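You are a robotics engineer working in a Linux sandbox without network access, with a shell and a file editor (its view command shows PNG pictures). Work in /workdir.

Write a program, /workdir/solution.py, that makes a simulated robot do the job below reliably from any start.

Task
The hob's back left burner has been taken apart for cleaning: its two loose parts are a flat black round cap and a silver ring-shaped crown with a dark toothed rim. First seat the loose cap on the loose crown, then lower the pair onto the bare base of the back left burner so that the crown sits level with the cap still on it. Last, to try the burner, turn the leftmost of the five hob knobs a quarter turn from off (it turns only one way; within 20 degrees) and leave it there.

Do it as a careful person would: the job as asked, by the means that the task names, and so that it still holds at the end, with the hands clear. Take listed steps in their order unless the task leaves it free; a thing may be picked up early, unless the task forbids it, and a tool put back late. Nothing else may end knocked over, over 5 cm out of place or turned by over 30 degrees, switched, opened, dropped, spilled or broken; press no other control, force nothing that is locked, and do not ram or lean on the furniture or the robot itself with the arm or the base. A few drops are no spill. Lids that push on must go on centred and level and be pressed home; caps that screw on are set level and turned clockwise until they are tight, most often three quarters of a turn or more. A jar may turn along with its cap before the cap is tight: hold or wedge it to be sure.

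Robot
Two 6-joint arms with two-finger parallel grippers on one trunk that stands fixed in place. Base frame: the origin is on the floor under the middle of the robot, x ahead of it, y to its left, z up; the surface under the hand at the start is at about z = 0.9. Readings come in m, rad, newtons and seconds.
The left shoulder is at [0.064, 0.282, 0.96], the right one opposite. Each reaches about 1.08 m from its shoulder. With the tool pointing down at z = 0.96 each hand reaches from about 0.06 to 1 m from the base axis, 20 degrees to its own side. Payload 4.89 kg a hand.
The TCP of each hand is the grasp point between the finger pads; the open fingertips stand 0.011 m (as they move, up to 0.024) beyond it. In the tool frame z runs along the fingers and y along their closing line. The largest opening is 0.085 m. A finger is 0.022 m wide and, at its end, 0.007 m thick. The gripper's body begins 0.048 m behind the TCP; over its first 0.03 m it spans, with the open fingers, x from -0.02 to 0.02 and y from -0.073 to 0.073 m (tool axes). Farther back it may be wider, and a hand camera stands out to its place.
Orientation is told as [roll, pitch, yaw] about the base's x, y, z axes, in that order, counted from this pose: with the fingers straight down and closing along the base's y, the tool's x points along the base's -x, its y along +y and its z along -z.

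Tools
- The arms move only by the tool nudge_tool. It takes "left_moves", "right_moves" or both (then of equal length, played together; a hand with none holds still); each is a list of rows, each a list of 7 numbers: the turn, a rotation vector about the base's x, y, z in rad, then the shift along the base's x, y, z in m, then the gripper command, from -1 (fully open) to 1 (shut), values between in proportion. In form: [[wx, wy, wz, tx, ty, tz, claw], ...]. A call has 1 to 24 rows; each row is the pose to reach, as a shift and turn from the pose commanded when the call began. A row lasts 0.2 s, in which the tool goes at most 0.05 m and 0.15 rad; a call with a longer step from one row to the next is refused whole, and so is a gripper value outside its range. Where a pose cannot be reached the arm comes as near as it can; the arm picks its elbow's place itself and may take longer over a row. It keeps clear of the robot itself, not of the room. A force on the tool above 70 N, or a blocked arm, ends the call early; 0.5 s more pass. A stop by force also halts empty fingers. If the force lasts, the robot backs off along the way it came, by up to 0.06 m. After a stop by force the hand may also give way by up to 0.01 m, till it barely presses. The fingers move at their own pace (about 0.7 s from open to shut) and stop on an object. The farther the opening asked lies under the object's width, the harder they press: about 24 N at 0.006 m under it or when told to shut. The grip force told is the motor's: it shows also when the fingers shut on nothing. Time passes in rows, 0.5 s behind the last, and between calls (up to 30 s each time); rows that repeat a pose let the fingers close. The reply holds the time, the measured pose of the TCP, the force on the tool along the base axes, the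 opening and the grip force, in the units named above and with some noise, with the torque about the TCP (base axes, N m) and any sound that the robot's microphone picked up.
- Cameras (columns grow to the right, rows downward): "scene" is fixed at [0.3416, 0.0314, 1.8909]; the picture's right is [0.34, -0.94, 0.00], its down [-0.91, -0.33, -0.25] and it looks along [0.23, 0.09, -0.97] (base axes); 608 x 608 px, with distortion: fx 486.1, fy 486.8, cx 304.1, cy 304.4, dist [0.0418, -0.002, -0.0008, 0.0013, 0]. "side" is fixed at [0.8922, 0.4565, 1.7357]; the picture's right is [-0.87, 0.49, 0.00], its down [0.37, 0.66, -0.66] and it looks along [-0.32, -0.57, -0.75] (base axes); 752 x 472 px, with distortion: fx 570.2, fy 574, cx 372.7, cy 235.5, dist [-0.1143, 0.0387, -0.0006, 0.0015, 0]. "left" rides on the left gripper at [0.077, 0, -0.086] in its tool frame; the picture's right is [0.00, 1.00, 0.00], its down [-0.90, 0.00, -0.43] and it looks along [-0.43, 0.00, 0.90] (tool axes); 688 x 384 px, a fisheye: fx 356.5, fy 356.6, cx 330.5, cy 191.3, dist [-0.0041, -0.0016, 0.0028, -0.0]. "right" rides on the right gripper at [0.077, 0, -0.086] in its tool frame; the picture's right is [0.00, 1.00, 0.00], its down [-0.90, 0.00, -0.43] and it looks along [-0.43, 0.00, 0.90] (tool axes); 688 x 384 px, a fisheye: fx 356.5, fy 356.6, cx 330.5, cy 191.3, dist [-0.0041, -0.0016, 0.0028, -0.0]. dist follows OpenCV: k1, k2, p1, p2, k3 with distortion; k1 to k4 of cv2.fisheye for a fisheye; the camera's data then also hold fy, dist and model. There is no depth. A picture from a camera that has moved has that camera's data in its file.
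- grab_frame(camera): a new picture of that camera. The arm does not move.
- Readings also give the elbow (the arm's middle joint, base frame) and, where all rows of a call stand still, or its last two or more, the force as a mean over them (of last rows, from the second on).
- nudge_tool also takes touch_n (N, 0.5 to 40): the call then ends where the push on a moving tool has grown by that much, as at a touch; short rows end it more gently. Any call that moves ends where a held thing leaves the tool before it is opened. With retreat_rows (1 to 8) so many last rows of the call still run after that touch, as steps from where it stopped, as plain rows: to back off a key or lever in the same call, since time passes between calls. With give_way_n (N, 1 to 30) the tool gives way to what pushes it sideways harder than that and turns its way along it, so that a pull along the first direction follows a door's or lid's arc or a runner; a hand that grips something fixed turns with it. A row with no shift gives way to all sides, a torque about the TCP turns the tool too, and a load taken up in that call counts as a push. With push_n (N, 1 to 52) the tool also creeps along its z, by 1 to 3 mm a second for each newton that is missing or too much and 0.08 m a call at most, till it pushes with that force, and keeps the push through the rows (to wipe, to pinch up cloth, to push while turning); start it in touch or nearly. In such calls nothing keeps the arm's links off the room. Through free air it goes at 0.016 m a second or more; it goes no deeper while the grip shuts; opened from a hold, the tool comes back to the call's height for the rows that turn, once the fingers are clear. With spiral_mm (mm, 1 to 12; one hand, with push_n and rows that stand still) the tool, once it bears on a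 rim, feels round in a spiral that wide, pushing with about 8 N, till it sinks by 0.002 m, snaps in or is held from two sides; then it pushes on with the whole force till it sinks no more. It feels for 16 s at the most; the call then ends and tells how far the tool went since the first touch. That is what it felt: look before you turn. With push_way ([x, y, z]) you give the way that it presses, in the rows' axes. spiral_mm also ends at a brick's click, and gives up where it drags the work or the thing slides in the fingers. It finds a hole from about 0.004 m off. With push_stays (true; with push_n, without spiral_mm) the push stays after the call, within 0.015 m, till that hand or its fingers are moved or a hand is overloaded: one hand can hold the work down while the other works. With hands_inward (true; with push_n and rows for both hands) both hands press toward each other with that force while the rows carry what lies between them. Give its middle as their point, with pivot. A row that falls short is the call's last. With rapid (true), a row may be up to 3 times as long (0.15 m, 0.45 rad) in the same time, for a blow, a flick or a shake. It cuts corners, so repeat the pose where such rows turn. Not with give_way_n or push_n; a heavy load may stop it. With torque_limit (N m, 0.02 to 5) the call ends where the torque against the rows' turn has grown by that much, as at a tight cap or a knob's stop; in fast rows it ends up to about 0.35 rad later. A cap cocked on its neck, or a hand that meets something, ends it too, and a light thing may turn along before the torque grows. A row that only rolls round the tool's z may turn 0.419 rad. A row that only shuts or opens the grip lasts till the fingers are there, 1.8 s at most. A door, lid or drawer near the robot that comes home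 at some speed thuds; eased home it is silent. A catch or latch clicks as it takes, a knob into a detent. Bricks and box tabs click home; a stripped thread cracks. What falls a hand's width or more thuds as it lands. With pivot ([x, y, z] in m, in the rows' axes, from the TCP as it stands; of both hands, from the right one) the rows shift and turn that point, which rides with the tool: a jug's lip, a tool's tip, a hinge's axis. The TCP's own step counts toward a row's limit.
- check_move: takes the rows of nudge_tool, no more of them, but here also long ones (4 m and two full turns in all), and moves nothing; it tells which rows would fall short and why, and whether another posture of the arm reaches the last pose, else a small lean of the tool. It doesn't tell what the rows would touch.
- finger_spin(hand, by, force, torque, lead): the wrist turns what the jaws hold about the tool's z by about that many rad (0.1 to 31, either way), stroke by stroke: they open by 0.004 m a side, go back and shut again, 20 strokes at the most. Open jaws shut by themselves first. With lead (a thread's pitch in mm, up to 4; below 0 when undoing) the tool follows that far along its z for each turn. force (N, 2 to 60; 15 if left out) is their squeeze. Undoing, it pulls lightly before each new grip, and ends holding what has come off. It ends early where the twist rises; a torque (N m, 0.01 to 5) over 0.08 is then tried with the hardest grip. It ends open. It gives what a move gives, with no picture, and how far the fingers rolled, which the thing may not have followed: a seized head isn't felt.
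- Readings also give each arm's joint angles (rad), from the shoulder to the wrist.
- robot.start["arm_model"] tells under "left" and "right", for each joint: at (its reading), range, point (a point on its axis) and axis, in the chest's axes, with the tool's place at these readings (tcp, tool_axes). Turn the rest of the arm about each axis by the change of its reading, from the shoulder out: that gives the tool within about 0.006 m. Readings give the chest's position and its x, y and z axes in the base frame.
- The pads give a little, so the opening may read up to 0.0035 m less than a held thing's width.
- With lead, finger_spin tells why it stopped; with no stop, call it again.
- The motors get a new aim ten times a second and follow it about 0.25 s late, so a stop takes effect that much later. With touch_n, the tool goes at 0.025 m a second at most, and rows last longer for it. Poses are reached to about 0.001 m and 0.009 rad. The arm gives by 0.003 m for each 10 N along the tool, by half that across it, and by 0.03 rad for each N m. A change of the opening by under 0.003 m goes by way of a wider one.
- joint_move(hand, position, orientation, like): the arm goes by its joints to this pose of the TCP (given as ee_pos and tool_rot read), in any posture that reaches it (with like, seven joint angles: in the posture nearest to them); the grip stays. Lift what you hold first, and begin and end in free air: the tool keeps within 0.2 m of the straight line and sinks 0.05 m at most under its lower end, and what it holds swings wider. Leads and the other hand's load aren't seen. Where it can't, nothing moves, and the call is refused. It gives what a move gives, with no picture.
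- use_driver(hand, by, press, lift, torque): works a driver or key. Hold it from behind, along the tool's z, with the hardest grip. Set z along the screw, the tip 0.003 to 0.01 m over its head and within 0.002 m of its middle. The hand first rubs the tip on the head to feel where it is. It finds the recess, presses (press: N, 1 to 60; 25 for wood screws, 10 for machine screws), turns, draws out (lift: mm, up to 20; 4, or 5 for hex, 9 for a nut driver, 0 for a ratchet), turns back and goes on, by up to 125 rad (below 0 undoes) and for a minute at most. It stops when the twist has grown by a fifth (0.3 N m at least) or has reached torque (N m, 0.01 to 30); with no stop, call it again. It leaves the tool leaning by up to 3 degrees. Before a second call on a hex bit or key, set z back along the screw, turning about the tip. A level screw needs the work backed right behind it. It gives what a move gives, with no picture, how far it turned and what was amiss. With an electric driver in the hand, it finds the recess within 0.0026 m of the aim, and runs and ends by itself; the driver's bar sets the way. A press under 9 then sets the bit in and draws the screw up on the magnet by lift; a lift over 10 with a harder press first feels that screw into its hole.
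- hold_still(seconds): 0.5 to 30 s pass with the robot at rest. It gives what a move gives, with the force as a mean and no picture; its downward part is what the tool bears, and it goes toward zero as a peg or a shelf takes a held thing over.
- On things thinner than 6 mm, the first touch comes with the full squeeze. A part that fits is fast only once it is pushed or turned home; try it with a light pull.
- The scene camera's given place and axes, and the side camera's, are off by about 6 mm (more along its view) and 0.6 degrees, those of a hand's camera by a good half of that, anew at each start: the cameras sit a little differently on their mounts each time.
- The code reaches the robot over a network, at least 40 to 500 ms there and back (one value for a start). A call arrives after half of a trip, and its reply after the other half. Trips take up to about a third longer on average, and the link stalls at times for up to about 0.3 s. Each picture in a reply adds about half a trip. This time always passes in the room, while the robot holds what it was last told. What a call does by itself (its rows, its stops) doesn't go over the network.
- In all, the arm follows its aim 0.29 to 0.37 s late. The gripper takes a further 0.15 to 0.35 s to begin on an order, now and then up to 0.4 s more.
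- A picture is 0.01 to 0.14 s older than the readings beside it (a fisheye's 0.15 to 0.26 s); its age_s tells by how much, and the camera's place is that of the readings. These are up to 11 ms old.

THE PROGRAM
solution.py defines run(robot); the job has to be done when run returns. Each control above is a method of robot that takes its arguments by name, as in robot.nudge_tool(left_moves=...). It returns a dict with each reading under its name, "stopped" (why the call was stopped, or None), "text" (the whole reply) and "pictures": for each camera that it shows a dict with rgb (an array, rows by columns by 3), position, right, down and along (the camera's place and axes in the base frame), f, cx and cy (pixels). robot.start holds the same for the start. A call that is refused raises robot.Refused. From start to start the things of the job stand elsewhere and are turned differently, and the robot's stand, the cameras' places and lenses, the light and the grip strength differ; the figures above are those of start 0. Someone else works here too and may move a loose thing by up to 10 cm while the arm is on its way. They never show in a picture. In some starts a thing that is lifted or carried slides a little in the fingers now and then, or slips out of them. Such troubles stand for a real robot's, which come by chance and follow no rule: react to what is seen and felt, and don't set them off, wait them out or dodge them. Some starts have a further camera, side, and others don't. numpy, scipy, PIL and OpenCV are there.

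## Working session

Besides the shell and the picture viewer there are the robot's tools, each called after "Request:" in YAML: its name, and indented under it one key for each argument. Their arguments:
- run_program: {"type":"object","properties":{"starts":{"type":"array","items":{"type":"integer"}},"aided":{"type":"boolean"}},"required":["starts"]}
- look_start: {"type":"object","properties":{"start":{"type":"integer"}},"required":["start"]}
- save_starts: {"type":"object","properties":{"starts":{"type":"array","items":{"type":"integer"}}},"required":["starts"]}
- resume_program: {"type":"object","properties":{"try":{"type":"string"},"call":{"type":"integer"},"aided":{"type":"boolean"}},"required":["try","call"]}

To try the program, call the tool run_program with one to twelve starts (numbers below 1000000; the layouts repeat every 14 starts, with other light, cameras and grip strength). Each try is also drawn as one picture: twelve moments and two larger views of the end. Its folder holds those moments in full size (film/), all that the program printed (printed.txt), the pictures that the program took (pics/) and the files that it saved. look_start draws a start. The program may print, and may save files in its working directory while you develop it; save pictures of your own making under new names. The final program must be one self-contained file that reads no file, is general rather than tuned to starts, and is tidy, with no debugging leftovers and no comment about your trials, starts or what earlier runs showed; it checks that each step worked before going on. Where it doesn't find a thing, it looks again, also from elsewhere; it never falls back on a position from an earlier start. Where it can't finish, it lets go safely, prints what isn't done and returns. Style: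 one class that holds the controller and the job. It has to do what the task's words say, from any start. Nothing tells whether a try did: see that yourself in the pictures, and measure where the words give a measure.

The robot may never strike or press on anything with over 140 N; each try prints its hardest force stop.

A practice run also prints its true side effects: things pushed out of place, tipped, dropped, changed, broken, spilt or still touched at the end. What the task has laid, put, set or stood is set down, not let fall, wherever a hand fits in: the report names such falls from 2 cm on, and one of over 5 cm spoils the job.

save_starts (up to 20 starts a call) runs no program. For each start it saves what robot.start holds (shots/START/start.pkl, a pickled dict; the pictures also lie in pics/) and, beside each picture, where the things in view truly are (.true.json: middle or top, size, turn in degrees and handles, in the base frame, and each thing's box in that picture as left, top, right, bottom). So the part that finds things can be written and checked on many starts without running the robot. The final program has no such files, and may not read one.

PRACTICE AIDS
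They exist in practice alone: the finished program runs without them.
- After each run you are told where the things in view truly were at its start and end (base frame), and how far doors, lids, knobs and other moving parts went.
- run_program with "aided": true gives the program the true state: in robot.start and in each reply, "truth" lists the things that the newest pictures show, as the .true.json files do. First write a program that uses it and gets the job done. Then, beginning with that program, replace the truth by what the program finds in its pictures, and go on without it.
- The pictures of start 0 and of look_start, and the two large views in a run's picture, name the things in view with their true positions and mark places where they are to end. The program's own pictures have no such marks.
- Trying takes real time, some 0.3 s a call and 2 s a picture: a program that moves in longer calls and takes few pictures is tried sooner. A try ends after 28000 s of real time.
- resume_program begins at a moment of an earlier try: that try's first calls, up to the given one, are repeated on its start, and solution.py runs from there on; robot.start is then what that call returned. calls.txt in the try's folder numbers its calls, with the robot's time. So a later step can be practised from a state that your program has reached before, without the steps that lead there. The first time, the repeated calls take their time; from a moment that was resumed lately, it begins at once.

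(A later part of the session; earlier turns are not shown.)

```bash
cd /workdir && sed -n 330,900p main.py
```

```text
            gaps = np.concatenate([edge_errors(edge, lens, pose) for edge in edges]) / width
            return np.r_[np.sign(gaps) * np.sqrt(np.log1p(gaps ** 2)), x]

        x = least_squares(residuals, x, max_nfev=25, ftol=1e-5).x
    pose, lens = unpack(x)
    shares = [(abs(edge_errors(edge, lens, pose)) < 1.2).sum() / max(edge["expected"], 36) for edge in edges]
    return pose, lens, float(np.reshape(shares, (len(views), -1)).mean(1).min())


def measure(views, lens, shape, guess, spread):
    """A shape's pose near a guess, and the share of its outline that was found."""
    fits = [fit_shape(views, lens, shape, guess, spread, (8, 4, 2.5))]
    for seed, boldness in enumerate((1, 1, 2)):
        if fits[-1][2] > 0.85:
            break
        rough = rough_pose(views, lens, shape, guess, spread * np.r_[3 * [boldness], 1, 1], seed)
        fits.append(fit_shape(views, lens, shape, rough, spread, (5, 2.5)))
    poses, _, shares = map(np.array, zip(*fits))
    best = np.argmax(shares + outline_contrast(views, lens, shape, poses, 3))
    return poses[best], shares[best]


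def is_plain(view, lens, cap):
    """Whether a disc is dark all over like the cap, without the base's boss or the crown's silver."""
    spokes = tilt_of(cap).apply([ahead(angle) for angle in np.arange(24) * np.pi / 12])
    rings = cap[:3] + 0.005 * UP + np.multiply.outer([0.008, 0.021, 0.033], spokes)
    shades = np.median(brightness(view, project(view, lens, rings)), 1)
    return shades.max() < 1.5 * shades[-1]


def pointer_heading(view, lens, knob):
    """The heading of the white line on a knob's bar, or None."""
    angles = np.radians(np.arange(0, 360, 2))
    radii = np.linspace(0.005, 0.011, 7)
    spokes = np.c_[np.cos(angles), np.sin(angles), 0 * angles]
    points = knob[:3] + KNOB_TOP * UP + spokes[:, None] * radii[:, None]
    light = np.percentile(brightness(view, project(view, lens, points)), 25, axis=1)
    if light.max() < 2 * np.median(light):
        return None
    near_peak = abs(wrapped(angles - angles[light.argmax()])) < 0.5
    direction = (np.maximum(light - 0.6 * light.max(), 0) * near_peak) @ spokes
    return np.arctan2(direction[1], direction[0])


# ---------------------------------------------------------------- the robot and its job

class BurnerJob:
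    """Drives the left hand through the job and keeps what it has measured so far."""

    def __init__(self, robot):
        self.robot = robot
        self.reading = robot.start
        self.aim = np.r_[robot.start["left_ee_pos"], robot.start["left_tool_rot"]]
        self.width = OPEN
        self.lens = np.zeros(7)
        self.worktop = 0.9
        self.heading = 0.0      # from the hob's front to its back
        self.knobs = None
        self.base = None
        self.last_seen = {}     # where to look first for the cap and the crown
        self.spots = []         # places on the worktop where a part may be set aside
        self.held = None
        self.misses = 0         # failed grips in a row
        self.steps_done = 0

    def run(self):
        try:
            self.park_right_hand()
            self.find_knobs()
            self.calibrate()
            self.find_base()
            self.assemble_burner()
            self.turn_knob()
            print("Done: the burner is together and its knob is turned a quarter turn.")
        except (RuntimeError, self.robot.Refused) as trouble:
            print(f"Stopped, because {trouble}. Not done: {'; '.join(STEPS[self.steps_done:])}.")
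        with contextlib.suppress(self.robot.Refused):
            self.withdraw()

    # ------------------------------------------------------------ moving

    def hand(self):
        """The left hand's measured pose."""
        turn = Rotation.from_euler("xyz", self.reading["left_tool_rot"])
        return hand_pose(self.reading["left_ee_pos"], turn, self.aim[5])

    def move(self, goal, step=0.04, turn_step=0.12, hold=1, **limits):
        """Move the left hand in a straight line; False if it was stopped or fell short."""
        start, way = self.aim, goal - self.aim
        count = int(max(np.linalg.norm(way[:3]) / step, np.linalg.norm(way[3:]) / turn_step)) + 1
        path = start + np.minimum(np.arange(1, count + hold + 1) / count, 1)[:, None] * way
        for poses in np.array_split(path, (len(path) + 23) // 24):
            turns = (turn_of(poses) * turn_of(self.aim).inv()).as_rotvec()
            rows = np.c_[turns, poses[:, :3] - self.aim[:3], np.full(len(poses), 1 - 2 * self.width / OPEN)]
            self.reading = self.robot.nudge_tool(left_moves=rows.tolist(), **limits)
            self.aim = poses[-1]
            stopped = self.reading["stopped"]
            if stopped and "row's line" in stopped:
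                weighted = way * [1, 1, 1, 0.01, 0.01, 0.01]
                self.aim = start + way * ((self.hand() - start) @ weighted) / (way @ weighted + 1e-12)
                return False
            if stopped or np.linalg.norm(self.hand()[:3] - self.aim[:3]) > 0.008:
                self.aim = self.hand()
                return False
        if np.linalg.norm(way[:3]) < 0.06:
            # Short moves end nearest to their aim, so they show how far the reckoning has drifted.
            self.aim[:3] += 0.2 * (self.hand() - self.aim)[:3]
        return True

    def set_fingers(self, width):
        self.width = width
        self.move(self.aim, hold=3)

    def in_reach(self, goal):
        row = [*(turn_of(goal) * turn_of(self.aim).inv()).as_rotvec(), *(goal[:3] - self.aim[:3]), -1.0]
        return "every row is in reach" in self.robot.check_move(left_moves=[list(map(float, row))])["text"]

    def least_lean(self, place):
        """The least lean of the hand with which it can work at a place."""
        point = np.r_[place[:2], self.worktop + 0.1] + 0.03 * ahead(self.heading)
        for lean in (0.0, FULL_LEAN / 2):
            if self.in_reach(np.r_[point, 0.0, -lean, self.heading]):
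                return lean
        return FULL_LEAN

    def depth(self, place):
        """How far behind the row of knobs a place lies."""
        return float((place[:2] - self.knobs[0]) @ ahead(self.heading)[:2])

    def on_hob(self, depth, left):
        """The place so far behind the knobs and so far to the left of the left burners."""
        along = (depth - self.depth(self.base)) * ahead(self.heading)
        return (self.base[:3] + along + left * ahead(self.heading + np.pi / 2))[:2]

    def travel(self, goal, hold=1):
        """Move the empty hand to a pose, above the things on the worktop and round the hob's middle."""
        if apart(goal, self.aim) > 0.12:
            height = self.worktop + 0.11
            if self.aim[2] < height - 0.02:
                self.move(raised(self.aim, height - self.aim[2]), hold=0)
            if self.base is not None and (self.depth(goal) > 0.1) != (self.depth(self.aim) > 0.1):
                self.move(np.r_[self.on_hob(0.05, 0.02), height, 0.0, -0.2, self.heading], hold=0)
            if goal[2] < height - 0.02:
                self.move(raised(goal, height - goal[2]), hold=0)
        return self.move(goal, hold=hold)

    def park_right_hand(self):
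        """Lift the idle hand out of the way without swinging its shoulder over the worktop."""
        way = np.array([0.34, -0.34, 1.45]) - self.reading["right_ee_pos"]
        shares = np.linspace(0, 1, int(np.linalg.norm(way) / 0.03) + 2)[1:]
        self.reading = self.robot.nudge_tool(right_moves=[[0, 0, 0, *map(float, share * way), -1] for share in shares])
        if self.reading["stopped"]:
            raise RuntimeError("the right arm can't get out of the way")

    def withdraw(self):
        """Set down what is held, and bring the open hand up and off the hob."""
        if self.held:
            self.put_down()
        self.move(raised(self.aim, max(0.0, self.worktop + 0.12 - self.aim[2])))
        self.width = OPEN
        self.travel(np.array([0.42, 0.2, self.worktop + 0.25, 0.0, 0.0, 0.0]))

    # ------------------------------------------------------------ looking

    def look(self):
        picture = self.robot.grab_frame(camera="left")["pictures"]["left"]
        return dict(picture, gray=picture["rgb"].mean(2, dtype=np.float32) / 255 + 0.02,
                    hand=self.hand(), opening=self.reading["left_opening"])

    def look_at(self, place, distance, swing=0.0, lean=0.0, forward=0.0):
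        """A picture with the fingers pointing at a place from a distance, swung from the hob's heading."""
        heading = self.heading + swing
        point = np.r_[place[:2], self.worktop + 0.02] + attitude(heading, lean).apply(distance * UP)
        self.travel(np.r_[point + forward * ahead(heading), 0.0, -lean, heading], hold=3)
        return self.look()

    def close_views(self, place):
        """One steep and two slanting pictures of a place."""
        return [self.look_at(place, 0.07, 0.0, self.least_lean(place), 0.01),
                self.look_at(place, 0.06, -0.4, FULL_LEAN, 0.01),
                self.look_at(place, 0.06, 0.0, FULL_LEAN + 0.1)]

    def sightings(self, kind):
        """Rough poses where the cap or the crown may be: where it was last, then farther round."""
        lookouts = [((0.40, 0.0), 0.28, 0.3), ((0.40, 0.15), 0.22, 0.25), ((0.42, -0.12), 0.2, 0.25)]
        if self.base is not None:
            lookouts += [(self.on_hob(depth, 0.03), 0.16, 0.2) for depth in (0.05, 0.25)]
        if kind in self.last_seen:
            lookouts.insert(0, (self.last_seen[kind], 0.14, 0.14))
            yield self.last_seen[kind]
        for place, distance, reach in lookouts:
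            view = self.look_at(place, distance, lean=self.least_lean(place))
            peaks = sorted((peak for rise in (0.0, 0.015, 0.03)
                            for peak in ring_peaks(view, self.lens, kind, self.worktop + rise, place, reach)),
                           key=lambda peak: peak[0] - 3 * peak[3], reverse=True)
            tried = []
            for score, x, y, z in peaks:
                pose = level_pose((x, y), z)
                if score > 0.45 and len(tried) < 2 and self.is_open_ground(pose) and all(
                        apart(pose, other) > 0.04 for other in tried):
                    tried.append(pose)
                    yield pose

    def is_open_ground(self, place):
        """Whether a loose part could lie here: before the hob or on its bare left side."""
        if self.depth(place) < -0.03:
            return True
        if self.base is None:
            return False
        left = (place - self.base)[:2] @ ahead(self.heading + np.pi / 2)[:2]
        return -0.07 < left < 0.2 and apart(place, self.front_burner()) > 0.045

    def front_burner(self):
        return self.on_hob(0.39 * self.depth(self.base), -0.008)

    def find_knobs(self):
        for place in ((0.54, -0.1), (0.5, 0.0), (0.58, -0.05), (0.45, -0.1), (0.55, 0.12)):
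            view = self.look_at(place, 0.26)
            self.knobs = knob_row(ring_peaks(view, self.lens, "knob", self.worktop, (0.58, -0.1), 0.35))
            if self.knobs is not None:
                x, y = np.polyfit(np.arange(5), self.knobs, 1)[0]
                self.heading = np.arctan2(x, -y)
                return
        raise RuntimeError("the row of five knobs can't be found")

    def calibrate(self):
        """Look at the crown from all round, to learn the worktop's height and how the camera sits."""
        aside = 0.07 * ahead(self.heading + np.pi / 2)
        for _ in range(3):
            for place in itertools.islice(self.sightings("crown"), 1):
                views = [self.look_at(place, 0.06), self.look_at(place, 0.06, swing=1.2),
                         self.look_at(place[:3] - aside, 0.06, lean=FULL_LEAN),
                         self.look_at(place[:3] + aside, 0.06, lean=FULL_LEAN),
                         self.look_at(place, 0.06, swing=-1.5), self.look_at(place, 0.12)]
                rough = rough_pose(views, self.lens, CROWN, place, LEVEL, 0)
                crown, lens, share = fit_shape(views, self.lens, CROWN, rough, LEVEL, (14, 10, 5, 2.5), LENS_SPREAD)
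                if share > 0.75:
                    self.lens, self.worktop, self.last_seen["crown"] = lens, crown[2], crown
                    self.spots = [crown[:3], crown[:3] + 0.19 * ahead(self.heading - np.pi / 2)]
                    return
        raise RuntimeError("the crown can't be found")

    def find_base(self):
        """The bare base: a bright boss on a dark disc, far behind the leftmost knob."""
        back, left = ahead(self.heading)[:2], ahead(self.heading + np.pi / 2)[:2]
        middle = self.knobs[0] + 0.35 * back + 0.07 * left
        for depth, side in ((0.16, 0.10), (0.22, 0.06), (0.12, 0.15)):
            view = self.look_at(self.knobs[0] + depth * back + side * left, 0.2, lean=0.2)
            for _, x, y, z in ring_peaks(view, self.lens, "base", self.worktop + BASE_RISE, middle, 0.14)[:1]:
                base, share = measure(self.close_views((x, y)), self.lens, BASE, level_pose((x, y), z), SIDEWAYS)
                if share > 0.7:
                    self.base = base
                    return
        raise RuntimeError("the back left burner's base can't be found")

    def candidates(self, kind, shape):
        """For each sighting in two rounds of the search: close views, the pose and the share found."""
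        for place in itertools.chain(self.sightings(kind), self.sightings(kind)):
            views = self.close_views(place)
            pose, share = measure(views, self.lens, shape, place, FREE)
            if share > 0.3 and apart(pose, place) > 0.015 and self.is_open_ground(pose):
                views = self.close_views(pose)
                pose, share = measure(views, self.lens, shape, pose, FREE)
            if self.is_open_ground(pose):
                yield views, pose, share

    def lies_flat(self, part):
        """Whether a part lies on the worktop itself, and not on the hob or the other part."""
        return part[2] < self.worktop + 0.0013

    def settled(self, part):
        return level_pose(part, self.worktop) if self.lies_flat(part) else part

    def find_crown(self):
        """The bare crown's pose."""
        for _, crown, share in self.candidates("crown", CROWN):
            if share > 0.6:
                self.last_seen["crown"] = crown
                return self.settled(crown)
        raise RuntimeError("the crown can't be found")

    def find_cap(self):
        """(CAP, its pose) for a loose cap; (PAIR, the crown's pose) if it is seated on the crown."""
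        for views, cap, share in self.candidates("cap", CAP):
            if share < 0.33 or not is_plain(views[0], self.lens, cap):
                continue
            self.last_seen["cap"] = cap
            if cap[2] > self.worktop + CAP_RISE / 2:
                pair, share = measure(views, self.lens, PAIR, raised(cap, -CAP_RISE), FREE)
                if share > 0.72 and pair[2] > self.worktop - 0.002:
                    return PAIR, self.settled(pair)
            return CAP, self.settled(cap)
        raise RuntimeError("the cap can't be found")

    # ------------------------------------------------------------ holding a part

    def in_hand(self, pose):
        """A part's underside and its normal, in the hand's axes."""
        hand = self.hand()
        return turn_of(hand).inv().apply([pose[:3] - hand[:3], tilt_of(pose).apply(UP)])

    def held_pose(self, key="grip"):
        hand = self.hand()
        offset, normal = turn_of(hand).apply(self.held[key])
        return pose_from(hand[:3] + offset, normal)

    def hand_for(self, pose):
        """The hand's pose that brings the held part to a pose."""
        offset, normal = self.held["grip"]
        turn = attitude(self.heading, self.held["lean"])
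        turn = tilt_of(pose) * tilt_of(pose_from(offset, turn.apply(normal))).inv() * turn
        return hand_pose(pose[:3] - turn.apply(offset), turn, self.heading)

    def grip_heading(self, part, shape):
        """A heading that keeps the fingers clear of a part's neighbours; another after each miss."""
        on_worktop = self.depth(part) < -0.03
        obstacles = [(knob, 0.02) for knob in self.knobs] + [(self.front_burner(), 0.035)]
        if shape is CAP:
            obstacles.append((self.last_seen["crown"], 0.04))

        def merit(swing):
            across = 0.047 * ahead(self.heading + swing + np.pi / 2)
            fingers = (part[:3] + across, part[:3] - across)
            gaps = [apart(finger, place) - radius for finger in fingers for place, radius in obstacles]
            if on_worktop:
                gaps += [-0.045 - self.depth(finger) for finger in fingers]
            return min(*gaps, 0.02) - 0.003 * abs(swing)

        swings = np.pi / 10 * (np.arange(-5, 5) if on_worktop else np.arange(-2, 2))
        return self.heading + sorted(swings, key=merit, reverse=True)[self.misses % 3]

    def close_on(self, part, shape, lean):
        """Bring the fingers down round a part and shut them; False if they don't grip its rim."""
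        heading = self.grip_heading(part, shape)
        tips = finger_reach(0.076) * np.cos(lean) + FINGER_HALF_WIDTH * np.sin(lean)
        offset = (tips + 0.0025) * UP - 0.008 * np.sin(lean) * ahead(heading)
        grip, above = (hand_pose(part[:3] + tilt_of(part).apply(offset + rise * UP),
                                 tilt_of(part) * attitude(heading, lean), heading) for rise in (0.0, 0.035))
        if not self.travel(above):
            return False
        if self.move(grip, step=0.005, touch_n=TOUCH_N):
            self.set_fingers(0.066)
            least, most = OPENINGS[shape]
            if least < self.reading["left_opening"] < most:
                return True
            self.set_fingers(OPEN)
        self.move(above, step=0.01)
        return False

    def pick_up(self, part, shape, lean):
        """Grip a part, note how it lies in the fingers and lift it a little; False if that failed."""
        # A part that tilts toward the robot must not add to the lean, or the camera meets the hob.
        lean = np.clip(lean + part[3:] @ ahead(self.heading + np.pi / 2)[:2], 0.0, lean)
        if not self.close_on(part, shape, lean):
            self.misses += 1
            return False
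        self.misses = 0
        views = [self.look()]
        gripped, share = measure(views, self.lens, shape, part, SIDEWAYS)
        if share < 0.4 or apart(gripped, part) > 0.006:
            gripped = part
        # One picture tells height and tilt with a bias, so only changes from this one count later.
        seen, _ = measure(views, self.lens, shape, gripped, FREE)
        if np.linalg.norm((seen - gripped) / FREE) > 0.5:
            seen = gripped
        self.held = {"shape": shape, "lean": lean, "grip": self.in_hand(gripped), "seen": self.in_hand(seen)}
        self.move(raised(self.aim, self.carry_height(part) - part[2]), step=0.01)
        return self.still_holding()

    def carry_height(self, part):
        """The height at which a part clears the hob, and what it rests on."""
        return max(self.worktop + CARRY_HEIGHT, part[2] + 0.016)

    def still_holding(self):
        """Whether the fingers have their whole load; if not, they let go of what is left and rise."""
        opening = self.reading["left_opening"]
        if opening > OPENINGS[self.held["shape"]][0]:
            return True
        if opening > OPENINGS[CAP][0]:
            self.put_down()
        else:
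            self.release(fall=0.02)
        return False

    def release(self, fall=0.0):
        """Open the fingers, rise, and note where the load should lie now."""
        part, shape = self.held_pose(), self.held["shape"]
        part[2] = max(part[2] - fall, self.worktop)
        self.last_seen["cap" if shape is CAP else "crown"] = part
        if shape is PAIR:
            self.last_seen["cap"] = cap_seat(part)
        self.held = None
        self.set_fingers(OPEN)
        self.move(raised(self.aim, 0.04), step=0.01)

    def check_grip(self):
        """Look how the part lies in the fingers now; False if it isn't to be seen there."""
        seen, share = measure([self.look()], self.lens, self.held["shape"], self.held_pose("seen"), FREE)
        if share < 0.6:
            return False
        seen = self.in_hand(seen)
        self.held["grip"] = self.held["grip"] + seen - self.held["seen"]
        self.held["seen"] = seen
        return True

    def carry(self, place):
        """Carry the held part low and level to a place, by the clear lane left of the front burner."""
        here, back = self.held_pose(), self.depth(self.base)
        lane = [(-0.05, 0.09), (back - 0.15, 0.09), (back - 0.085, 0.0)]
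        low, high = sorted((self.depth(here), self.depth(place)))
        stops = [self.on_hob(depth, left) for depth, left in lane if low < depth < high - 0.01]
        if self.depth(place) < self.depth(here):
            stops.reverse()
        for stop in stops + [place]:
            height = max(self.worktop + CARRY_HEIGHT, here[2] if apart(stop, here) < 0.1 else 0.0)
            arrived = self.move(self.hand_for(level_pose(stop, height)), step=0.02, turn_step=0.08)
            if not self.still_holding():
                return False
            if not arrived:
                self.put_down()
                return False
        return True

    def put_down(self):
        """Lower the held part till it touches what is under it, and let go."""
        self.move(raised(self.aim, self.worktop - 0.004 - self.held_pose()[2]), step=0.002, touch_n=TOUCH_N)
        self.release()

    def set_aside(self, other):
        """Set the held part down before the hob, well away from the other part."""
        if self.carry(max(self.spots, key=lambda spot: apart(spot, other))):
            self.put_down()

    def lower_into(self, seat):
        """Lower the held part onto a seat; True if it sank in, else the hand goes back up."""
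        start = self.aim
        self.move(self.hand_for(raised(seat, 0.013)), step=0.005, turn_step=0.03, touch_n=TOUCH_N)
        touched = not self.move(self.hand_for(raised(seat, -0.004)), step=0.001, touch_n=TOUCH_N)
        if touched and abs(self.held_pose()[2] - seat[2]) < 0.0018:
            return True
        self.move(raised(self.aim, start[2] - self.aim[2]), step=0.01)
        return False

    def trial_shifts(self):
        """Where to aim, from the measured seat, at each try."""
        forward, left = (np.r_[0.0015 * ahead(self.heading + turn), 0, 0] for turn in (0, np.pi / 2))
        return [0 * left, 0 * left, forward, -forward, left, -left]

    # ------------------------------------------------------------ the job

    def assemble_burner(self):
        """Look how the parts lie and do the next step, until the pair sits on the base."""
        for _ in range(20):
            shape, part = self.find_cap()
            self.steps_done = 1 if shape is PAIR else 0
            if shape is PAIR and rests_on(part, self.base):
                self.steps_done = 2
                return
            if shape is PAIR:
                self.seat_pair(part)
            elif not self.lies_flat(part):
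                if self.pick_up(part, CAP, self.least_lean(part)):
                    self.set_aside(part)
            elif self.lies_flat(crown := self.find_crown()):
                self.seat_cap(part, crown)
            elif self.pick_up(crown, CROWN, self.least_lean(crown)):
                self.set_aside(part)
        raise RuntimeError("the parts don't come to rest in their seats")

    def seat_cap(self, cap, crown):
        """Carry the cap over the crown, look at both once more, and lower it in."""
        if not self.pick_up(cap, CAP, max(self.least_lean(cap), self.least_lean(crown))):
            return
        for shift in self.trial_shifts():
            if not self.carry(crown + 0.09 * (cap - crown) / apart(cap, crown)):
                return
            if not self.check_grip():
                break
            if not self.carry(crown[:3] + 0.02 * ahead(self.heading)):
                return
            view = dict(self.look(), cap=self.held_pose())
            seen, share = measure([view], self.lens, CROWN_RIM, crown, SIDEWAYS)
            if share < 0.7:
                break
            crown = self.last_seen["crown"] = seen
            if not self.carry(crown):
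                return
            if self.lower_into(cap_seat(crown) + shift):
                self.release()
                return
            if not self.still_holding():
                return
        self.set_aside(crown)

    def seat_pair(self, pair):
        """Carry the pair over the base, look how it lies in the fingers, and lower it on."""
        if not self.pick_up(pair, PAIR, FULL_LEAN):
            return
        if self.held["lean"] < FULL_LEAN - 0.1:
            # With so upright a grip the base is out of reach: set the pair flat for a new one.
            if self.carry(self.on_hob(self.depth(self.base) - 0.11, 0.04)):
                self.put_down()
            return
        for shift in self.trial_shifts():
            if not self.carry(self.base):
                return
            if not self.check_grip():
                break
            if self.lower_into(self.base + shift):
                self.release()
                return
            if not self.still_holding():
                return
        self.put_down()

    def read_knob(self, swing):
        """The leftmost knob's pose and the heading of its pointer."""
        for forward in (0.05, 0.035, 0.065):
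            view = self.look_at(self.knobs[0], 0.075, swing, forward=forward)
            knob, share = measure([view], self.lens, KNOB, level_pose(self.knobs[0], self.worktop), SIDEWAYS)
            pointer = pointer_heading(view, self.lens, knob)
            if share > 0.55 and pointer is not None:
                return knob, pointer
        raise RuntimeError("the leftmost knob can't be made out")

    def turn_knob(self):
        """Turn the knob anticlockwise, or clockwise if it won't go that way, and check its pointer."""
        knob, off = self.read_knob(-np.pi)
        pointer, way = off, 1
        for _ in range(4):
            rest = way * np.pi / 2 - wrapped(pointer - off)
            middle = self.heading - np.pi / 2 - rest / 2
            heading = middle + wrapped(2 * (pointer - middle)) / 2
            grip = np.r_[knob[:2], self.worktop + 0.0445, 0.0, 0.0, heading]
            self.travel(raised(grip, 0.04))
            self.set_fingers(0.03)
            resisted = False
            if self.move(grip, step=0.005, touch_n=TOUCH_N):
                self.set_fingers(0.0)
                resisted = not self.move(np.r_[self.aim[:5], heading + rest], turn_step=0.06, hold=2, torque_limit=0.4)
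                self.set_fingers(0.03)
            self.move(raised(self.aim, 0.04), step=0.01)
            knob, pointer = self.read_knob(-np.pi / 2)
            turned = wrapped(pointer - off)
            if abs(abs(turned) - np.pi / 2) < 0.17:
                return
            if resisted and abs(turned) < 0.2:
                way = -way
        raise RuntimeError("the knob doesn't come to a quarter turn")


def run(robot):
    BurnerJob(robot).run()
```

```bash
cd /workdir && cp main.py solution.py && cp main.py my/main_v2.py && cat dev_tail.py x2.py mk.sh mkx.sh seg.sh && ls runs
```

```text
# ================================================================ DEV ONLY
import pickle as _pk, time as _tm, traceback as _tb
np.set_printoptions(precision=4, suppress=True, linewidth=200)
_LOG = open("log.txt", "w", buffering=1)
_VIEWS = []
_TRUTH = {}
def _log(*a): print(*a, file=_LOG)
def _name(shape): return [n for n in ("CAP", "CROWN_RIM", "CROWN", "PAIR", "BASE", "KNOB") if globals()[n] is shape][0]
def _tr():
    out = []
    for n, h in (("medium burner cap", 0.004), ("medium burner crown", 0.0082)):
        t = _TRUTH.get(n)
        if t: out.append(f"{n[14:]} {t['centre'][0]:.3f} {t['centre'][1]:.3f} {t['centre'][2]-h:.4f} tilt {t['tilt']} yaw {t['yaw']}")
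    return " | ".join(out)
def _fp(p): return f"{p[0]:.4f} {p[1]:.4f} {p[2]:.4f} t({np.degrees(p[3]):.1f} {np.degrees(p[4]):.1f})"
_measure = measure
def measure(views, lens, shape, guess, spread):
    t0 = _tm.process_time(); pose, share = _measure(views, lens, shape, guess, spread)
    _log(f"   MEAS {_name(shape)} v{[v['n'] for v in views]} guess {_fp(guess)} -> {_fp(pose)} share {share:.2f} ({_tm.process_time()-t0:.1f}s)  {_tr()}")
    return pose, share
_fit = fit_shape
def fit_shape(views, lens, shape, guess, spread, spans, lens_spread=()):
    r = _fit(views, lens, shape, guess, spread, spans, lens_spread)
    if len(lens_spread): _log(f"   CALIB v{[v['n'] for v in views]} {_fp(r[0])} lens {r[1]} share {r[2]:.2f}  {_tr()}")
    return r
_peaks = ring_peaks
def ring_peaks(view, lens, kind, *a):
    r = _peaks(view, lens, kind, *a)
    _log(f"   PEAKS {kind} v{view['n']}", " ".join(f"{s:.2f}({x:.3f},{y:.3f})" for s, x, y, z in r[:4]), round(a[0], 3))
    return r
_ph = pointer_heading
def pointer_heading(*a):
    r = _ph(*a); _log("   POINTER", None if r is None else round(np.degrees(r), 1), _TRUTH.get("back left burner knob", {}).get("now")); return r
class _Spy:
    def __init__(s, robot): s.r = robot; s.n = 0; s.start = robot.start; s.Refused = robot.Refused
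    def __getattr__(s, k):
        f = getattr(s.r, k)
        def call(**kw):
            o = f(**kw); s.n += 1
            if s.n > 520: raise SystemError('too many calls')
            if k == "grab_frame": _TRUTH.clear()
            for t in o.get("truth") or []: _TRUTH[t["name"]] = t
            odd = [l for l in o.get("text", "").split("\n") if l.strip() and 'joints allow' not in l and not l.startswith(("time", "left_", "right_", "chest", "every row", "left joints", "right joints", "left joint", "right joint", "stopped in row", "truth"))]
            if odd and k == "nudge_tool": _log("   TEXT", [l[:200] for l in odd])
            return o
        return call
class Dev(BurnerJob):
    def move(self, goal, *a, **k):
        r = super().move(goal, *a, **k); R = self.reading
        _log(f"  #{self.robot.n} t{R['time']} goal {goal} err {np.round((self.hand()-goal)[:3]*1e3,1)} op {R['left_opening']} gf {R['left_gripper_force']} F {R['left_wrist_force']}", "" if r else f"STOP {R['stopped']}")
        return r
    def look(self):
        v = super().look(); v["n"] = self.robot.n
        _VIEWS.append({**{k: x for k, x in v.items() if k not in ("gray", "rgb")}, "truth": dict(_TRUTH), "lens": self.lens, "worktop": self.worktop})
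        cv2.imwrite(f"v{v['n']:03d}.png", v["rgb"][:, :, ::-1])
        _pk.dump(_VIEWS, open("views.pkl", "wb"))
        return v
def _wrap(n):
    f = getattr(BurnerJob, n)
    def g(self, *a, **k):
        _log(f"> {n} #{self.robot.n}"); r = f(self, *a, **k)
        _log(f"< {n}", r if not isinstance(r, tuple) else (_name(r[0]) if isinstance(r[0], tuple) else r[0], r[1]), *( [self.held['grip'].ravel()] if self.held and n in ("pick_up", "check_grip") else []), *([_fp(self.held_pose())] if self.held and n == "lower_into" else []))
        return r
    setattr(Dev, n, g)
for _n in ("find_knobs calibrate find_base find_crown find_cap pick_up check_grip put_down release lower_into seat_cap seat_pair set_aside turn_knob read_knob least_lean withdraw").split():
    if hasattr(BurnerJob, _n): _wrap(_n)
#EXTRA
def run(robot):
    try: Dev(_Spy(robot)).run()
    except Exception: print(_tb.format_exc()); _log(_tb.format_exc())
# forced misplacements and drops
PLAN = __PLAN__
_Dev0 = Dev
class Dev(_Dev0):
    def __init__(self, robot):
        super().__init__(robot)
        self.rng = np.random.default_rng(int(robot.start["pictures"]["left"]["rgb"].sum()))
        self.plan = PLAN(self.rng); self.inside = False
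    def due(self, what):
        return self.held and self.plan and self.plan[0][0] == what + " " + _name(self.held["shape"]) and self.placing
    placing = False
    def seat_cap(self, *a):
        self.placing = True; r = super().seat_cap(*a); self.placing = False; return r
    def seat_pair(self, *a):
        self.placing = True; r = super().seat_pair(*a); self.placing = False; return r
    def lower_into(self, seat):
        if self.due("miss"):
            what, size = self.plan.pop(0)
            off = np.r_[size * ahead(self.rng.uniform(0, 2 * np.pi)), 0, 0]
            r = super().lower_into(seat + off)
            _log(f"   FORCE {what} {np.round(off[:2]*1e3,1)} sank {r}")
            if not r:
                if self.reading["left_opening"] < 0.07: return False
                self.move(self.hand_for(raised(seat + off, 0.006)), step=0.005)
            return True
        return super().lower_into(seat)
    def move(self, goal, *a, **k):
        if self.due("drop") and k.get("step") == 0.02:
            what, dist = self.plan[0]
            target = self.last_seen["crown"] if "CAP" in what else self.base
            here = self.held_pose(); start = self.aim
            for f in np.linspace(0, 1, 200):
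                if apart(here[:3] + f * (goal - start)[:3], target) < dist:
                    self.plan.pop(0)
                    super().move(start + f * (goal - start), *a, **k)
                    _log(f"   FORCE {what} at {dist*1e3:.0f}")
                    self.set_fingers(OPEN); self.set_fingers(0.066)
                    return False
        return super().move(goal, *a, **k)
    def find_cap(self):
        r = super().find_cap(); _log("   FORCE found", _name(r[0]), _fp(r[1]), "//", _tr()); return r
    def turn_knob(self): pass
#!/bin/bash
# mk.sh [extra.py] : development build
python3 - "$1" <<'P'
import sys
t=open('/workdir/dev_tail.py').read()
if sys.argv[1]: t=t.replace('#EXTRA',open(sys.argv[1]).read())
open('/workdir/solution.py','w').write(open('/workdir/main.py').read()+t)
P
python3 -m py_compile /workdir/solution.py && echo built
#!/bin/bash
python3 - "$1" <<'P'
import sys
open('/tmp/x.py','w').write(open('/workdir/x2.py').read().replace('__PLAN__','lambda r: '+sys.argv[1]))
P
./mk.sh /tmp/x.py
#!/bin/bash
# seg.sh run from to : compact log between call numbers
python3 - "$@" <<'P'
import sys,re
d,a,b=sys.argv[1],int(sys.argv[2]),int(sys.argv[3]); moves=len(sys.argv)>4; n=0
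for l in open(f'runs/{d}/log.txt'):
    m=re.search(r'#(\d+)',l) or re.search(r'(\d+)\] guess',l)
    if m: n=int(m[1])
    if not a<=n<=b or 'least_lean' in l or l.strip().endswith(' None'): continue
    if l.startswith('  #') and not moves and 'STOP' not in l: continue
    l=re.sub(r' +',' ',l.rstrip()); l=re.sub(r'guess .*-> ','',l); l=re.sub(r'\(\d+\.\ds\)','',l); l=l.replace(' 0.',' .').replace('-0.','-.').replace('the force on the tool changed by as much as was asked','touch').replace(' (left hand)','')
    l=re.sub(r'; the commanded.*','',l)
    print(l[:190])
P
002_start0
003_start0
004_start0
005_start0
005_start10
005_start11
005_start13
005_start5
005_start9
006_start0
007_start0
008_start0
009_start1
009_start11
009_start2
009_start3
009_start5
009_start9
010_start12
010_start24
010_start27
010_start4
010_start6
010_start7
010_start8
011_start4
011_start6
011_start7
011_start8
012_start24
012_start4
012_start7
012_start8
013_start12
013_start16
013_start24
013_start7
```

Request:
run_program:
  starts: [101,102]

```text
start 101: the program ran to its end; ended at 216 s after 115 calls; force stops 0; side effects: none; picture: runs/014_start101/film.png
truly, at the start (base frame, m): medium burner cap middle [0.385, -0.034, 0.904], turned -90.0 degrees; back left burner crown top [0.45, 0.1, 0.916], turned -90.0 degrees; medium burner crown middle [0.45, 0.1, 0.908], turned -90.0 degrees; back left burner knob middle [0.569, -0.053, 0.916], turned to 0.0 degrees (shut 0.0, open 150.0); front left burner knob middle [0.569, -0.119, 0.916], turned to 0.0 degrees (shut 0.0, open 150.0); middle burner knob middle [0.569, -0.185, 0.916], turned to 0.0 degrees (shut 0.0, open 150.0); front right burner knob middle [0.569, -0.251, 0.916], turned to 0.0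 degrees (shut 0.0, open 150.0); striped tea towel middle [0.666, 0.28, 0.911]; back right burner knob middle [0.569, -0.317, 0.916], turned to 0.0 degrees (shut 0.0, open 150.0)
truly, at the end (base frame, m): medium burner cap middle [0.904, 0.025, 0.935], turned -91.0 degrees; back left burner crown top [0.905, 0.026, 0.934], turned -91.0 degrees; medium burner crown middle [0.905, 0.026, 0.926], turned -91.0 degrees; back left burner knob middle [0.569, -0.053, 0.916], turned to 89.5 degrees (shut 0.0, open 150.0); striped tea towel middle [0.666, 0.28, 0.911]; small burner cap middle [0.698, 0.018, 0.935], turned -90.0 degrees; small burner crown middle [0.698, 0.019, 0.926], turned -90.0 degrees; front left burner knob middle [0.569, -0.119, 0.916], turned to 0.0 degrees (shut 0.0, open 150.0)
truly, parts that move: back left burner knob turns from 0 (shut) to 150 (open) degrees: 0 at the start, 0 to 89.5 on the way, 89.5 at the end; front left burner knob turns from 0 (shut) to 150 (open) degrees: 0 at the start, 0 to 0 on the way, 0 at the end; middle burner knob turns from 0 (shut) to 150 (open) degrees: 0 at the start, 0 to 0 on the way, 0 at the end; front right burner knob turns from 0 (shut) to 150 (open) degrees: 0 at the start, 0 to 0 on the way, 0 at the end; back right burner knob turns from 0 (shut) to 150 (open) degrees: 0 at the start, 0 to 0 on the way, 0 at the end; pepper grinder head turns from 0 (shut) to 360 (open) degrees: 0 at the start, 0 to 0 on the way, 0 at the end; salt grinder head turns from 0 (shut) to 360 (open) degrees: -0 at the start, -0 to -0 on the way, -0 at the end; top wide unit pan drawer slides from 0 (shut) to 660 (open) mm: 0 at the start, 0 to 0 on the way, 0 at the end
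Done: the burner is together and its knob is turned a quarter turn.

start 102: the program ran to its end; ended at 184 s after 116 calls; force stops 0; side effects: none; picture: runs/014_start102/film.png
truly, at the start (base frame, m): medium burner cap middle [0.409, -0.095, 0.904], turned -90.0 degrees; back left burner crown top [0.45, 0.1, 0.916], turned -90.0 degrees; medium burner crown middle [0.45, 0.1, 0.908], turned -90.0 degrees; back left burner knob middle [0.569, -0.053, 0.916], turned to 0.0 degrees (shut 0.0, open 150.0); front left burner knob middle [0.569, -0.119, 0.916], turned to 0.0 degrees (shut 0.0, open 150.0); middle burner knob middle [0.569, -0.185, 0.916], turned to 0.0 degrees (shut 0.0, open 150.0); front right burner knob middle [0.569, -0.251, 0.916], turned to 0.0 degrees (shut 0.0, open 150.0); back right burner knob middle [0.569, -0.317, 0.916], turned to 0.0 degrees (shut 0.0, open 150.0)
truly, at the end (base frame, m): medium burner cap middle [0.904, 0.026, 0.935], turned -90.0 degrees; back left burner crown top [0.904, 0.027, 0.934], turned -90.0 degrees; medium burner crown middle [0.904, 0.027, 0.926], turned -90.0 degrees; back left burner knob middle [0.569, -0.053, 0.916], turned to 90.0 degrees (shut 0.0, open 150.0); striped tea towel middle [0.666, 0.28, 0.911]; small burner cap middle [0.698, 0.018, 0.935], turned -90.0 degrees; small burner crown middle [0.698, 0.019, 0.926], turned -90.0 degrees; front left burner knob middle [0.569, -0.119, 0.916], turned to 0.0 degrees (shut 0.0, open 150.0)
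truly, parts that move: back left burner knob turns from 0 (shut) to 150 (open) degrees: 0 at the start, 0 to 90 on the way, 90 at the end; front left burner knob turns from 0 (shut) to 150 (open) degrees: 0 at the start, 0 to 0 on the way, 0 at the end; middle burner knob turns from 0 (shut) to 150 (open) degrees: 0 at the start, 0 to 0 on the way, 0 at the end; front right burner knob turns from 0 (shut) to 150 (open) degrees: 0 at the start, 0 to 0 on the way, 0 at the end; back right burner knob turns from 0 (shut) to 150 (open) degrees: 0 at the start, 0 to 0 on the way, 0 at the end; pepper grinder head turns from 0 (shut) to 360 (open) degrees: 0 at the start, 0 to 0 on the way, 0 at the end; salt grinder head turns from 0 (shut) to 360 (open) degrees: -0 at the start, -0 to -0 on the way, -0 at the end; kitchen timer dial turns from 0 (shut) to 355 (open) degrees: 0 at the start, 0 to 0 on the way, 0 at the end
Done: the burner is together and its knob is turned a quarter turn.
```

```bash
cd /workdir && grep -E "FORCE|< pick_up|< lower_into|STOP" runs/013_start12/log.txt | sed -E 's/ +/ /g; s/the force on the tool changed by as much as was asked/touch/; s/; the commanded.*//' | cut -c1-170 | tail -70
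```

```text
 FORCE found CAP 0.3735 -0.1053 0.8999 t(0.0 0.0) // cap 0.373 -0.105 0.9000 tilt 0 yaw -121.0 | crown 0.450 0.150 0.8998 tilt 0 yaw -90.0
 #61 t100.3 goal [ 0.3737 -0.1052 0.9499 0. 0. -0.0248] err [ 0.9 0. -0.6] op 0.0664 gf 0.0 F [0.7, 0.9, -0.6] STOP stopped in row 5 (left hand): the held thing left the 
< pick_up False
 FORCE found CAP 0.3733 -0.1063 0.8999 t(0.0 0.0) // cap 0.373 -0.106 0.9000 tilt 0 yaw -120.0 | crown 0.450 0.150 0.8998 tilt 0 yaw -90.0
 #84 t134.4 goal [ 0.3733 -0.1063 0.9169 0. 0. -0.0248] err [-0.9 -0.4 1.5] op 0.0854 gf 0.1 F [0.8, 1.1, 1.5] STOP stopped in row 9 (left hand): touch
< pick_up False
 FORCE found CAP 0.3328 -0.0423 0.8999 t(0.0 0.0) // cap 0.332 -0.042 0.9000 tilt 0 yaw -120.0 | crown 0.450 0.150 0.8998 tilt 0 yaw -90.0
< pick_up True [-0.0006 -0.0004 -0.0182 -0.004 0. 1. ]
 #120 t187.2 goal [ 0.4045 0.0733 0.9511 0. 0.004 -0.0248] err [-11.5 -17.1 0.3] op 0.0664 gf 0.1 F [-0.2, -0.5, 0.0] STOP stopped in row 8 (left hand): the held thing le
 FORCE found CAP 0.3510 -0.0049 0.8999 t(0.0 0.0) // cap 0.350 -0.004 0.9000 tilt 0 yaw -114.0 | crown 0.450 0.150 0.8998 tilt 0 yaw -90.0
< pick_up True [ 0.001 -0.0002 -0.0161 0.0049 -0.0071 1. ]
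 #163 t251.6 goal [ 0.4498 0.1501 0.9254 -0.0053 -0.0034 -0.0248] err [-0.1 0.2 3.5] op 0.0747 gf 39.4 F [0.6, -0.1, -0.1] STOP stopped in row 16 (left hand): touch
< lower_into True 0.4506 0.1498 0.9127 t(-0.1 -0.1)
 FORCE found PAIR 0.4503 0.1501 0.8999 t(0.0 0.0) // cap 0.450 0.151 0.9130 tilt 0 yaw -114.0 | crown 0.450 0.150 0.8998 tilt 0 yaw -90.0
< pick_up True [-0.0061 -0.0002 -0.0199 0.4802 -0.0035 0.8771]
 FORCE drop PAIR at 351
 FORCE found PAIR 0.5688 0.1711 0.9074 t(-0.8 -0.0) // cap 0.568 0.171 0.9200 tilt 0 yaw -111.0 | crown 0.568 0.172 0.9068 tilt 0 yaw -87.0
< pick_up False
 FORCE found PAIR 0.5706 0.1715 0.9074 t(1.0 0.2) // cap 0.570 0.172 0.9200 tilt 0 yaw -110.0 | crown 0.570 0.171 0.9068 tilt 0 yaw -84.0
< pick_up False
 FORCE found CAP 0.5698 0.1701 0.9202 t(0.2 -1.4) // cap 0.569 0.171 0.9200 tilt 0 yaw -112.0 | crown 0.571 0.171 0.9068 tilt 0 yaw -86.0
< pick_up True [ 0.0003 -0.0003 -0.0164 0.0038 -0.0006 1. ]
 #222 t360.4 goal [ 0.4457 -0.04 0.9493 -0.0006 -0.0038 -0.0248] err [0.3 0.1 1. ] op 0.0662 gf 0.0 F [-0.2, -0.2, -0.1] STOP stopped in row 13 (left hand): the held thin
 FORCE found CAP 0.4702 0.0228 0.8999 t(0.0 0.0) // cap 0.470 0.023 0.9000 tilt 0 yaw -130.0 | crown 0.571 0.171 0.9068 tilt 0 yaw -86.0
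< pick_up True [ 0.0001 -0.0002 -0.0171 -0.0018 0.0005 1. ]
 #255 t415.2 goal [ 0.4508 0.1499 0.9132 0.0005 0.0018 -0.0248] err [0.2 0.2 4.5] op 0.0782 gf 39.8 F [0.1, -0.8, 0.7] STOP stopped in row 19 (left hand): touch
 FORCE found CAP 0.4706 0.0227 0.8999 t(0.0 0.0) // cap 0.470 0.023 0.9000 tilt 0 yaw -130.0 | crown 0.450 0.150 0.8998 tilt 0 yaw -86.0
< pick_up True [ 0.0001 -0.0008 -0.0182 -0. 0.002 1. ]
 #289 t470.6 goal [ 0.4508 0.151 0.9284 -0.0092 0.0111 -0.0249] err [ 0.7 -0.3 3.3] op 0.0748 gf 39.7 F [0.2, -0.3, 0.9] STOP stopped in row 18 (left hand): touch
< lower_into True 0.4521 0.1499 0.9125 t(0.4 -0.1)
 FORCE found PAIR 0.4506 0.1503 0.8999 t(0.0 0.0) // cap 0.449 0.151 0.9130 tilt 0 yaw -129.0 | crown 0.450 0.150 0.8998 tilt 0 yaw -86.0
< pick_up True [-0.0051 -0.0003 -0.0211 0.4768 0.0035 0.879 ]
 #304 t497.7 goal [ 0.521 0.1754 0.9544 0.004 -0.497 -0.0268] err [-69.5 -22.9 -0. ] op 0.0665 gf 0.1 F [-0.7, -0.4, 0.3] STOP stopped in row 2 (left hand): the held thin
 FORCE found PAIR 0.4502 0.1500 0.8999 t(0.0 0.0) // cap 0.449 0.150 0.9130 tilt 0 yaw -129.0 | crown 0.450 0.150 0.8998 tilt 0 yaw -85.0
< pick_up True [-0.0046 -0.0003 -0.021 0.4785 -0.0018 0.8781]
 FORCE drop PAIR at 65
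 FORCE found CAP 0.8297 0.0757 0.9213 t(-0.5 -8.5) // cap 0.828 0.076 0.9220 tilt 7 yaw -125.0 | crown 0.831 0.076 0.9088 tilt 7 yaw -87.0
< pick_up False
 FORCE found PAIR 0.8317 0.0749 0.9086 t(0.2 -6.2) // cap 0.828 0.075 0.9210 tilt 7 yaw -126.0 | crown 0.830 0.075 0.9088 tilt 7 yaw -87.0
< pick_up True [-0.005 0. -0.0202 0.3779 0.003 0.9258]
 #356 t597.2 goal [ 0.793 0.1183 0.9167 0.0033 -0.3876 -0.0261] err [ 0.4 -0.4 9. ] op 0.0785 gf 39.8 F [-0.3, -0.1, 0.3] STOP stopped in row 17 (left hand): touch
 FORCE found PAIR 0.7960 0.1176 0.9052 t(-0.4 0.6) // cap 0.795 0.118 0.9180 tilt 0 yaw -126.0 | crown 0.796 0.118 0.9048 tilt 0 yaw -87.0
< pick_up True [-0.007 -0.0007 -0.02 0.4773 -0.0034 0.8787]
 FORCE drop PAIR at 38
 FORCE found CAP 0.8416 0.0722 0.9241 t(1.1 -14.3) // cap 0.840 0.072 0.9240 tilt 13 yaw -115.0 | crown 0.843 0.073 0.9118 tilt 13 yaw -73.0
< pick_up True [-0.0003 -0.0002 -0.0174 -0.0029 -0. 1. ]
 #402 t686.4 goal [ 0.4464 -0.0401 0.9133 -0. 0.0029 -0.0248] err [ 0.7 -0.4 7.2] op 0.0752 gf 39.3 F [0.1, 0.1, 1.1] STOP stopped in row 17 (left hand): touch
 FORCE found CAP 0.4466 -0.0407 0.8999 t(0.0 0.0) // cap 0.446 -0.040 0.9000 tilt 0 yaw -130.0 | crown 0.843 0.073 0.9118 tilt 13 yaw -73.0
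< pick_up True [-0.0002 -0.0003 -0.0177 0.0208 0.0004 0.9998]
 #445 t752.5 goal [ 0.4507 0.15 0.9118 0.0004 -0.0208 -0.0248] err [ 1.3 -0.1 6.3] op 0.0748 gf 38.7 F [0.2, 0.1, 0.5] STOP stopped in row 19 (left hand): touch
 FORCE found CAP 0.4466 -0.0407 0.8999 t(0.0 0.0) // cap 0.446 -0.040 0.9000 tilt 0 yaw -130.0 | crown 0.452 0.150 0.8998 tilt 0 yaw -73.0
< pick_up False
 FORCE found CAP 0.4479 -0.0464 0.8999 t(0.0 0.0) // cap 0.447 -0.046 0.9000 tilt 0 yaw -128.0 | crown 0.452 0.150 0.8998 tilt 0 yaw -73.0
< pick_up True [-0.0004 -0.0002 -0.0173 -0.005 -0. 1. ]
 #505 t845.0 goal [ 0.4528 0.1503 0.9274 -0.0065 0.0105 -0.0249] err [-0.1 -0.2 2.9] op 0.0753 gf 31.8 F [0.8, 0.4, 0.6] STOP stopped in row 17 (left hand): touch
< lower_into True 0.4523 0.1494 0.9121 t(0.1 0.1)
 FORCE found PAIR 0.4521 0.1495 0.8999 t(0.0 0.0) // cap 0.451 0.150 0.9130 tilt 0 yaw -128.0 | crown 0.452 0.150 0.8998 tilt 0 yaw -73.0
< pick_up False
```

```bash
cd /workdir && grep -E "FORCE|< pick_up|< lower_into" runs/013_start16/log.txt | sed -E 's/ +/ /g' | cut -c1-170 | tail -60
```

```text
 FORCE found CAP 0.4862 -0.0138 0.8999 t(0.0 0.0) // cap 0.486 -0.014 0.9000 tilt 0 yaw -83.0 | crown 0.450 0.150 0.8998 tilt 0 yaw -90.0
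< pick_up True [-0.0006 0. -0.0173 -0.001 0.002 1. ]
 FORCE found CAP 0.4702 0.1408 0.9164 t(0.1 -0.1) // cap 0.470 0.141 0.9160 tilt 0 yaw -84.0 | crown 0.450 0.150 0.8998 tilt 0 yaw -90.0
< pick_up True [-0.0001 0.0004 -0.0166 -0.0007 0.0002 1. ]
 FORCE found CAP 0.4511 -0.0401 0.8999 t(0.0 0.0) // cap 0.451 -0.040 0.9000 tilt 0 yaw -66.0 | crown 0.450 0.150 0.8998 tilt 0 yaw -90.0
< pick_up True [ 0.0005 0.0005 -0.0171 -0. -0. 1. ]
< lower_into False 0.4505 0.1499 0.9326 t(0.2 -0.0)
< lower_into False 0.4502 0.1498 0.9326 t(0.0 0.1)
 FORCE found PAIR 0.4507 0.1509 0.8999 t(0.0 0.0) // cap 0.450 0.151 0.9130 tilt 0 yaw -69.0 | crown 0.450 0.150 0.8998 tilt 0 yaw -90.0
< pick_up True [-0.0073 0.0003 -0.0209 0.4821 0. 0.8761]
 FORCE drop PAIR at 223
 FORCE found PAIR 0.7024 0.1677 0.9066 t(3.2 -0.2) // cap 0.702 0.167 0.9190 tilt 2 yaw -68.0 | crown 0.702 0.167 0.9058 tilt 2 yaw -89.0
< pick_up False
 FORCE found PAIR 0.7028 0.1683 0.9065 t(2.4 -0.3) // cap 0.702 0.167 0.9190 tilt 2 yaw -68.0 | crown 0.702 0.168 0.9058 tilt 2 yaw -90.0
< pick_up False
 FORCE found PAIR 0.7026 0.1682 0.9068 t(2.5 -0.2) // cap 0.702 0.167 0.9190 tilt 2 yaw -68.0 | crown 0.702 0.168 0.9058 tilt 2 yaw -90.0
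< pick_up True [-0.0064 0.0005 -0.0202 0.4779 -0.0017 0.8784]
 FORCE drop PAIR at 65
 FORCE found PAIR 0.8396 0.0768 0.9113 t(0.1 -11.4) // cap 0.835 0.076 0.9240 tilt 12 yaw -33.0 | crown 0.838 0.076 0.9108 tilt 12 yaw -54.0
< pick_up True [-0.0032 0.0003 -0.0199 0.2972 -0.0013 0.9548]
 FORCE found PAIR 0.7946 0.1172 0.9051 t(-0.2 0.6) // cap 0.794 0.117 0.9180 tilt 0 yaw -32.0 | crown 0.795 0.117 0.9048 tilt 0 yaw -53.0
< pick_up False
 FORCE found PAIR 0.7933 0.1174 0.9050 t(-0.5 0.5) // cap 0.792 0.117 0.9180 tilt 0 yaw -31.0 | crown 0.793 0.117 0.9048 tilt 0 yaw -52.0
< pick_up True [-0.006 -0.0001 -0.0203 0.4808 0.001 0.8768]
 FORCE drop PAIR at 26
 FORCE found CAP 0.8465 0.0760 0.9247 t(-0.1 -16.1) // cap 0.845 0.076 0.9250 tilt 15 yaw -30.0 | crown 0.849 0.075 0.9118 tilt 15 yaw -54.0
< pick_up True [-0. 0.0006 -0.0171 -0.0007 -0.0014 1. ]
 FORCE found CAP 0.7906 0.0849 0.9111 t(-1.1 -11.8) // cap 0.789 0.085 0.9110 tilt 12 yaw -21.0 | crown 0.855 0.076 0.9128 tilt 16 yaw -54.0
< pick_up True [ 0.0002 0.0004 -0.0176 0.0046 0.002 1. ]
 FORCE found CAP 0.4492 -0.0400 0.8999 t(0.0 0.0) // cap 0.449 -0.040 0.9000 tilt 0 yaw -21.0 | crown 0.855 0.076 0.9128 tilt 16 yaw -54.0
< pick_up True [-0.0002 0.0001 -0.0173 0.001 -0.0024 1. ]
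 FORCE found CAP 0.4492 -0.0400 0.8999 t(0.0 0.0) // cap 0.449 -0.040 0.9000 tilt 0 yaw -21.0 | crown 0.450 0.149 0.8998 tilt 0 yaw -53.0
< pick_up True [ 0.0009 0.0002 -0.0173 -0.002 -0. 1. ]
< lower_into True 0.4506 0.1485 0.9129 t(0.1 0.1)
 FORCE found PAIR 0.4507 0.1492 0.8999 t(0.0 0.0) // cap 0.450 0.149 0.9130 tilt 0 yaw -21.0 | crown 0.450 0.149 0.8998 tilt 0 yaw -53.0
< pick_up True [-0.0055 0.0001 -0.0201 0.4785 0.0035 0.8781]
 FORCE drop PAIR at 15
 FORCE found PAIR 0.8843 0.0769 0.9199 t(0.2 -10.3) // cap 0.880 0.077 0.9330 tilt 11 yaw -17.0 | crown 0.883 0.077 0.9198 tilt 11 yaw -49.0
< pick_up True [-0.0049 0.0006 -0.0197 0.3147 0.003 0.9492]
 FORCE found CAP 0.8413 0.0774 0.9241 t(1.1 -14.6) // cap 0.840 0.077 0.9240 tilt 13 yaw -16.0 | crown 0.843 0.077 0.9118 tilt 13 yaw -48.0
< pick_up True [ 0. 0.0002 -0.0173 -0.0038 0.0023 1. ]
 FORCE found CAP 0.4495 -0.0401 0.8999 t(0.0 0.0) // cap 0.449 -0.040 0.9000 tilt 0 yaw -16.0 | crown 0.843 0.077 0.9118 tilt 13 yaw -48.0
< pick_up True [ 0.0001 0.0002 -0.018 -0.0015 -0.0014 1. ]
 FORCE found CAP 0.4495 -0.0399 0.8999 t(0.0 0.0) // cap 0.449 -0.040 0.9000 tilt 0 yaw -16.0 | crown 0.809 0.069 0.9058 tilt 1 yaw -39.0
< pick_up True [-0.0006 0.0003 -0.0171 0.0035 -0.0026 1. ]
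 FORCE found CAP 0.4497 -0.0400 0.8999 t(0.0 0.0) // cap 0.449 -0.040 0.9000 tilt 0 yaw -16.0 | crown 0.450 0.149 0.8998 tilt 0 yaw -37.0
< pick_up True [ 0.0003 0.0002 -0.0168 -0. -0.002 1. ]
< lower_into True 0.4511 0.1487 0.9143 t(0.2 0.0)
```

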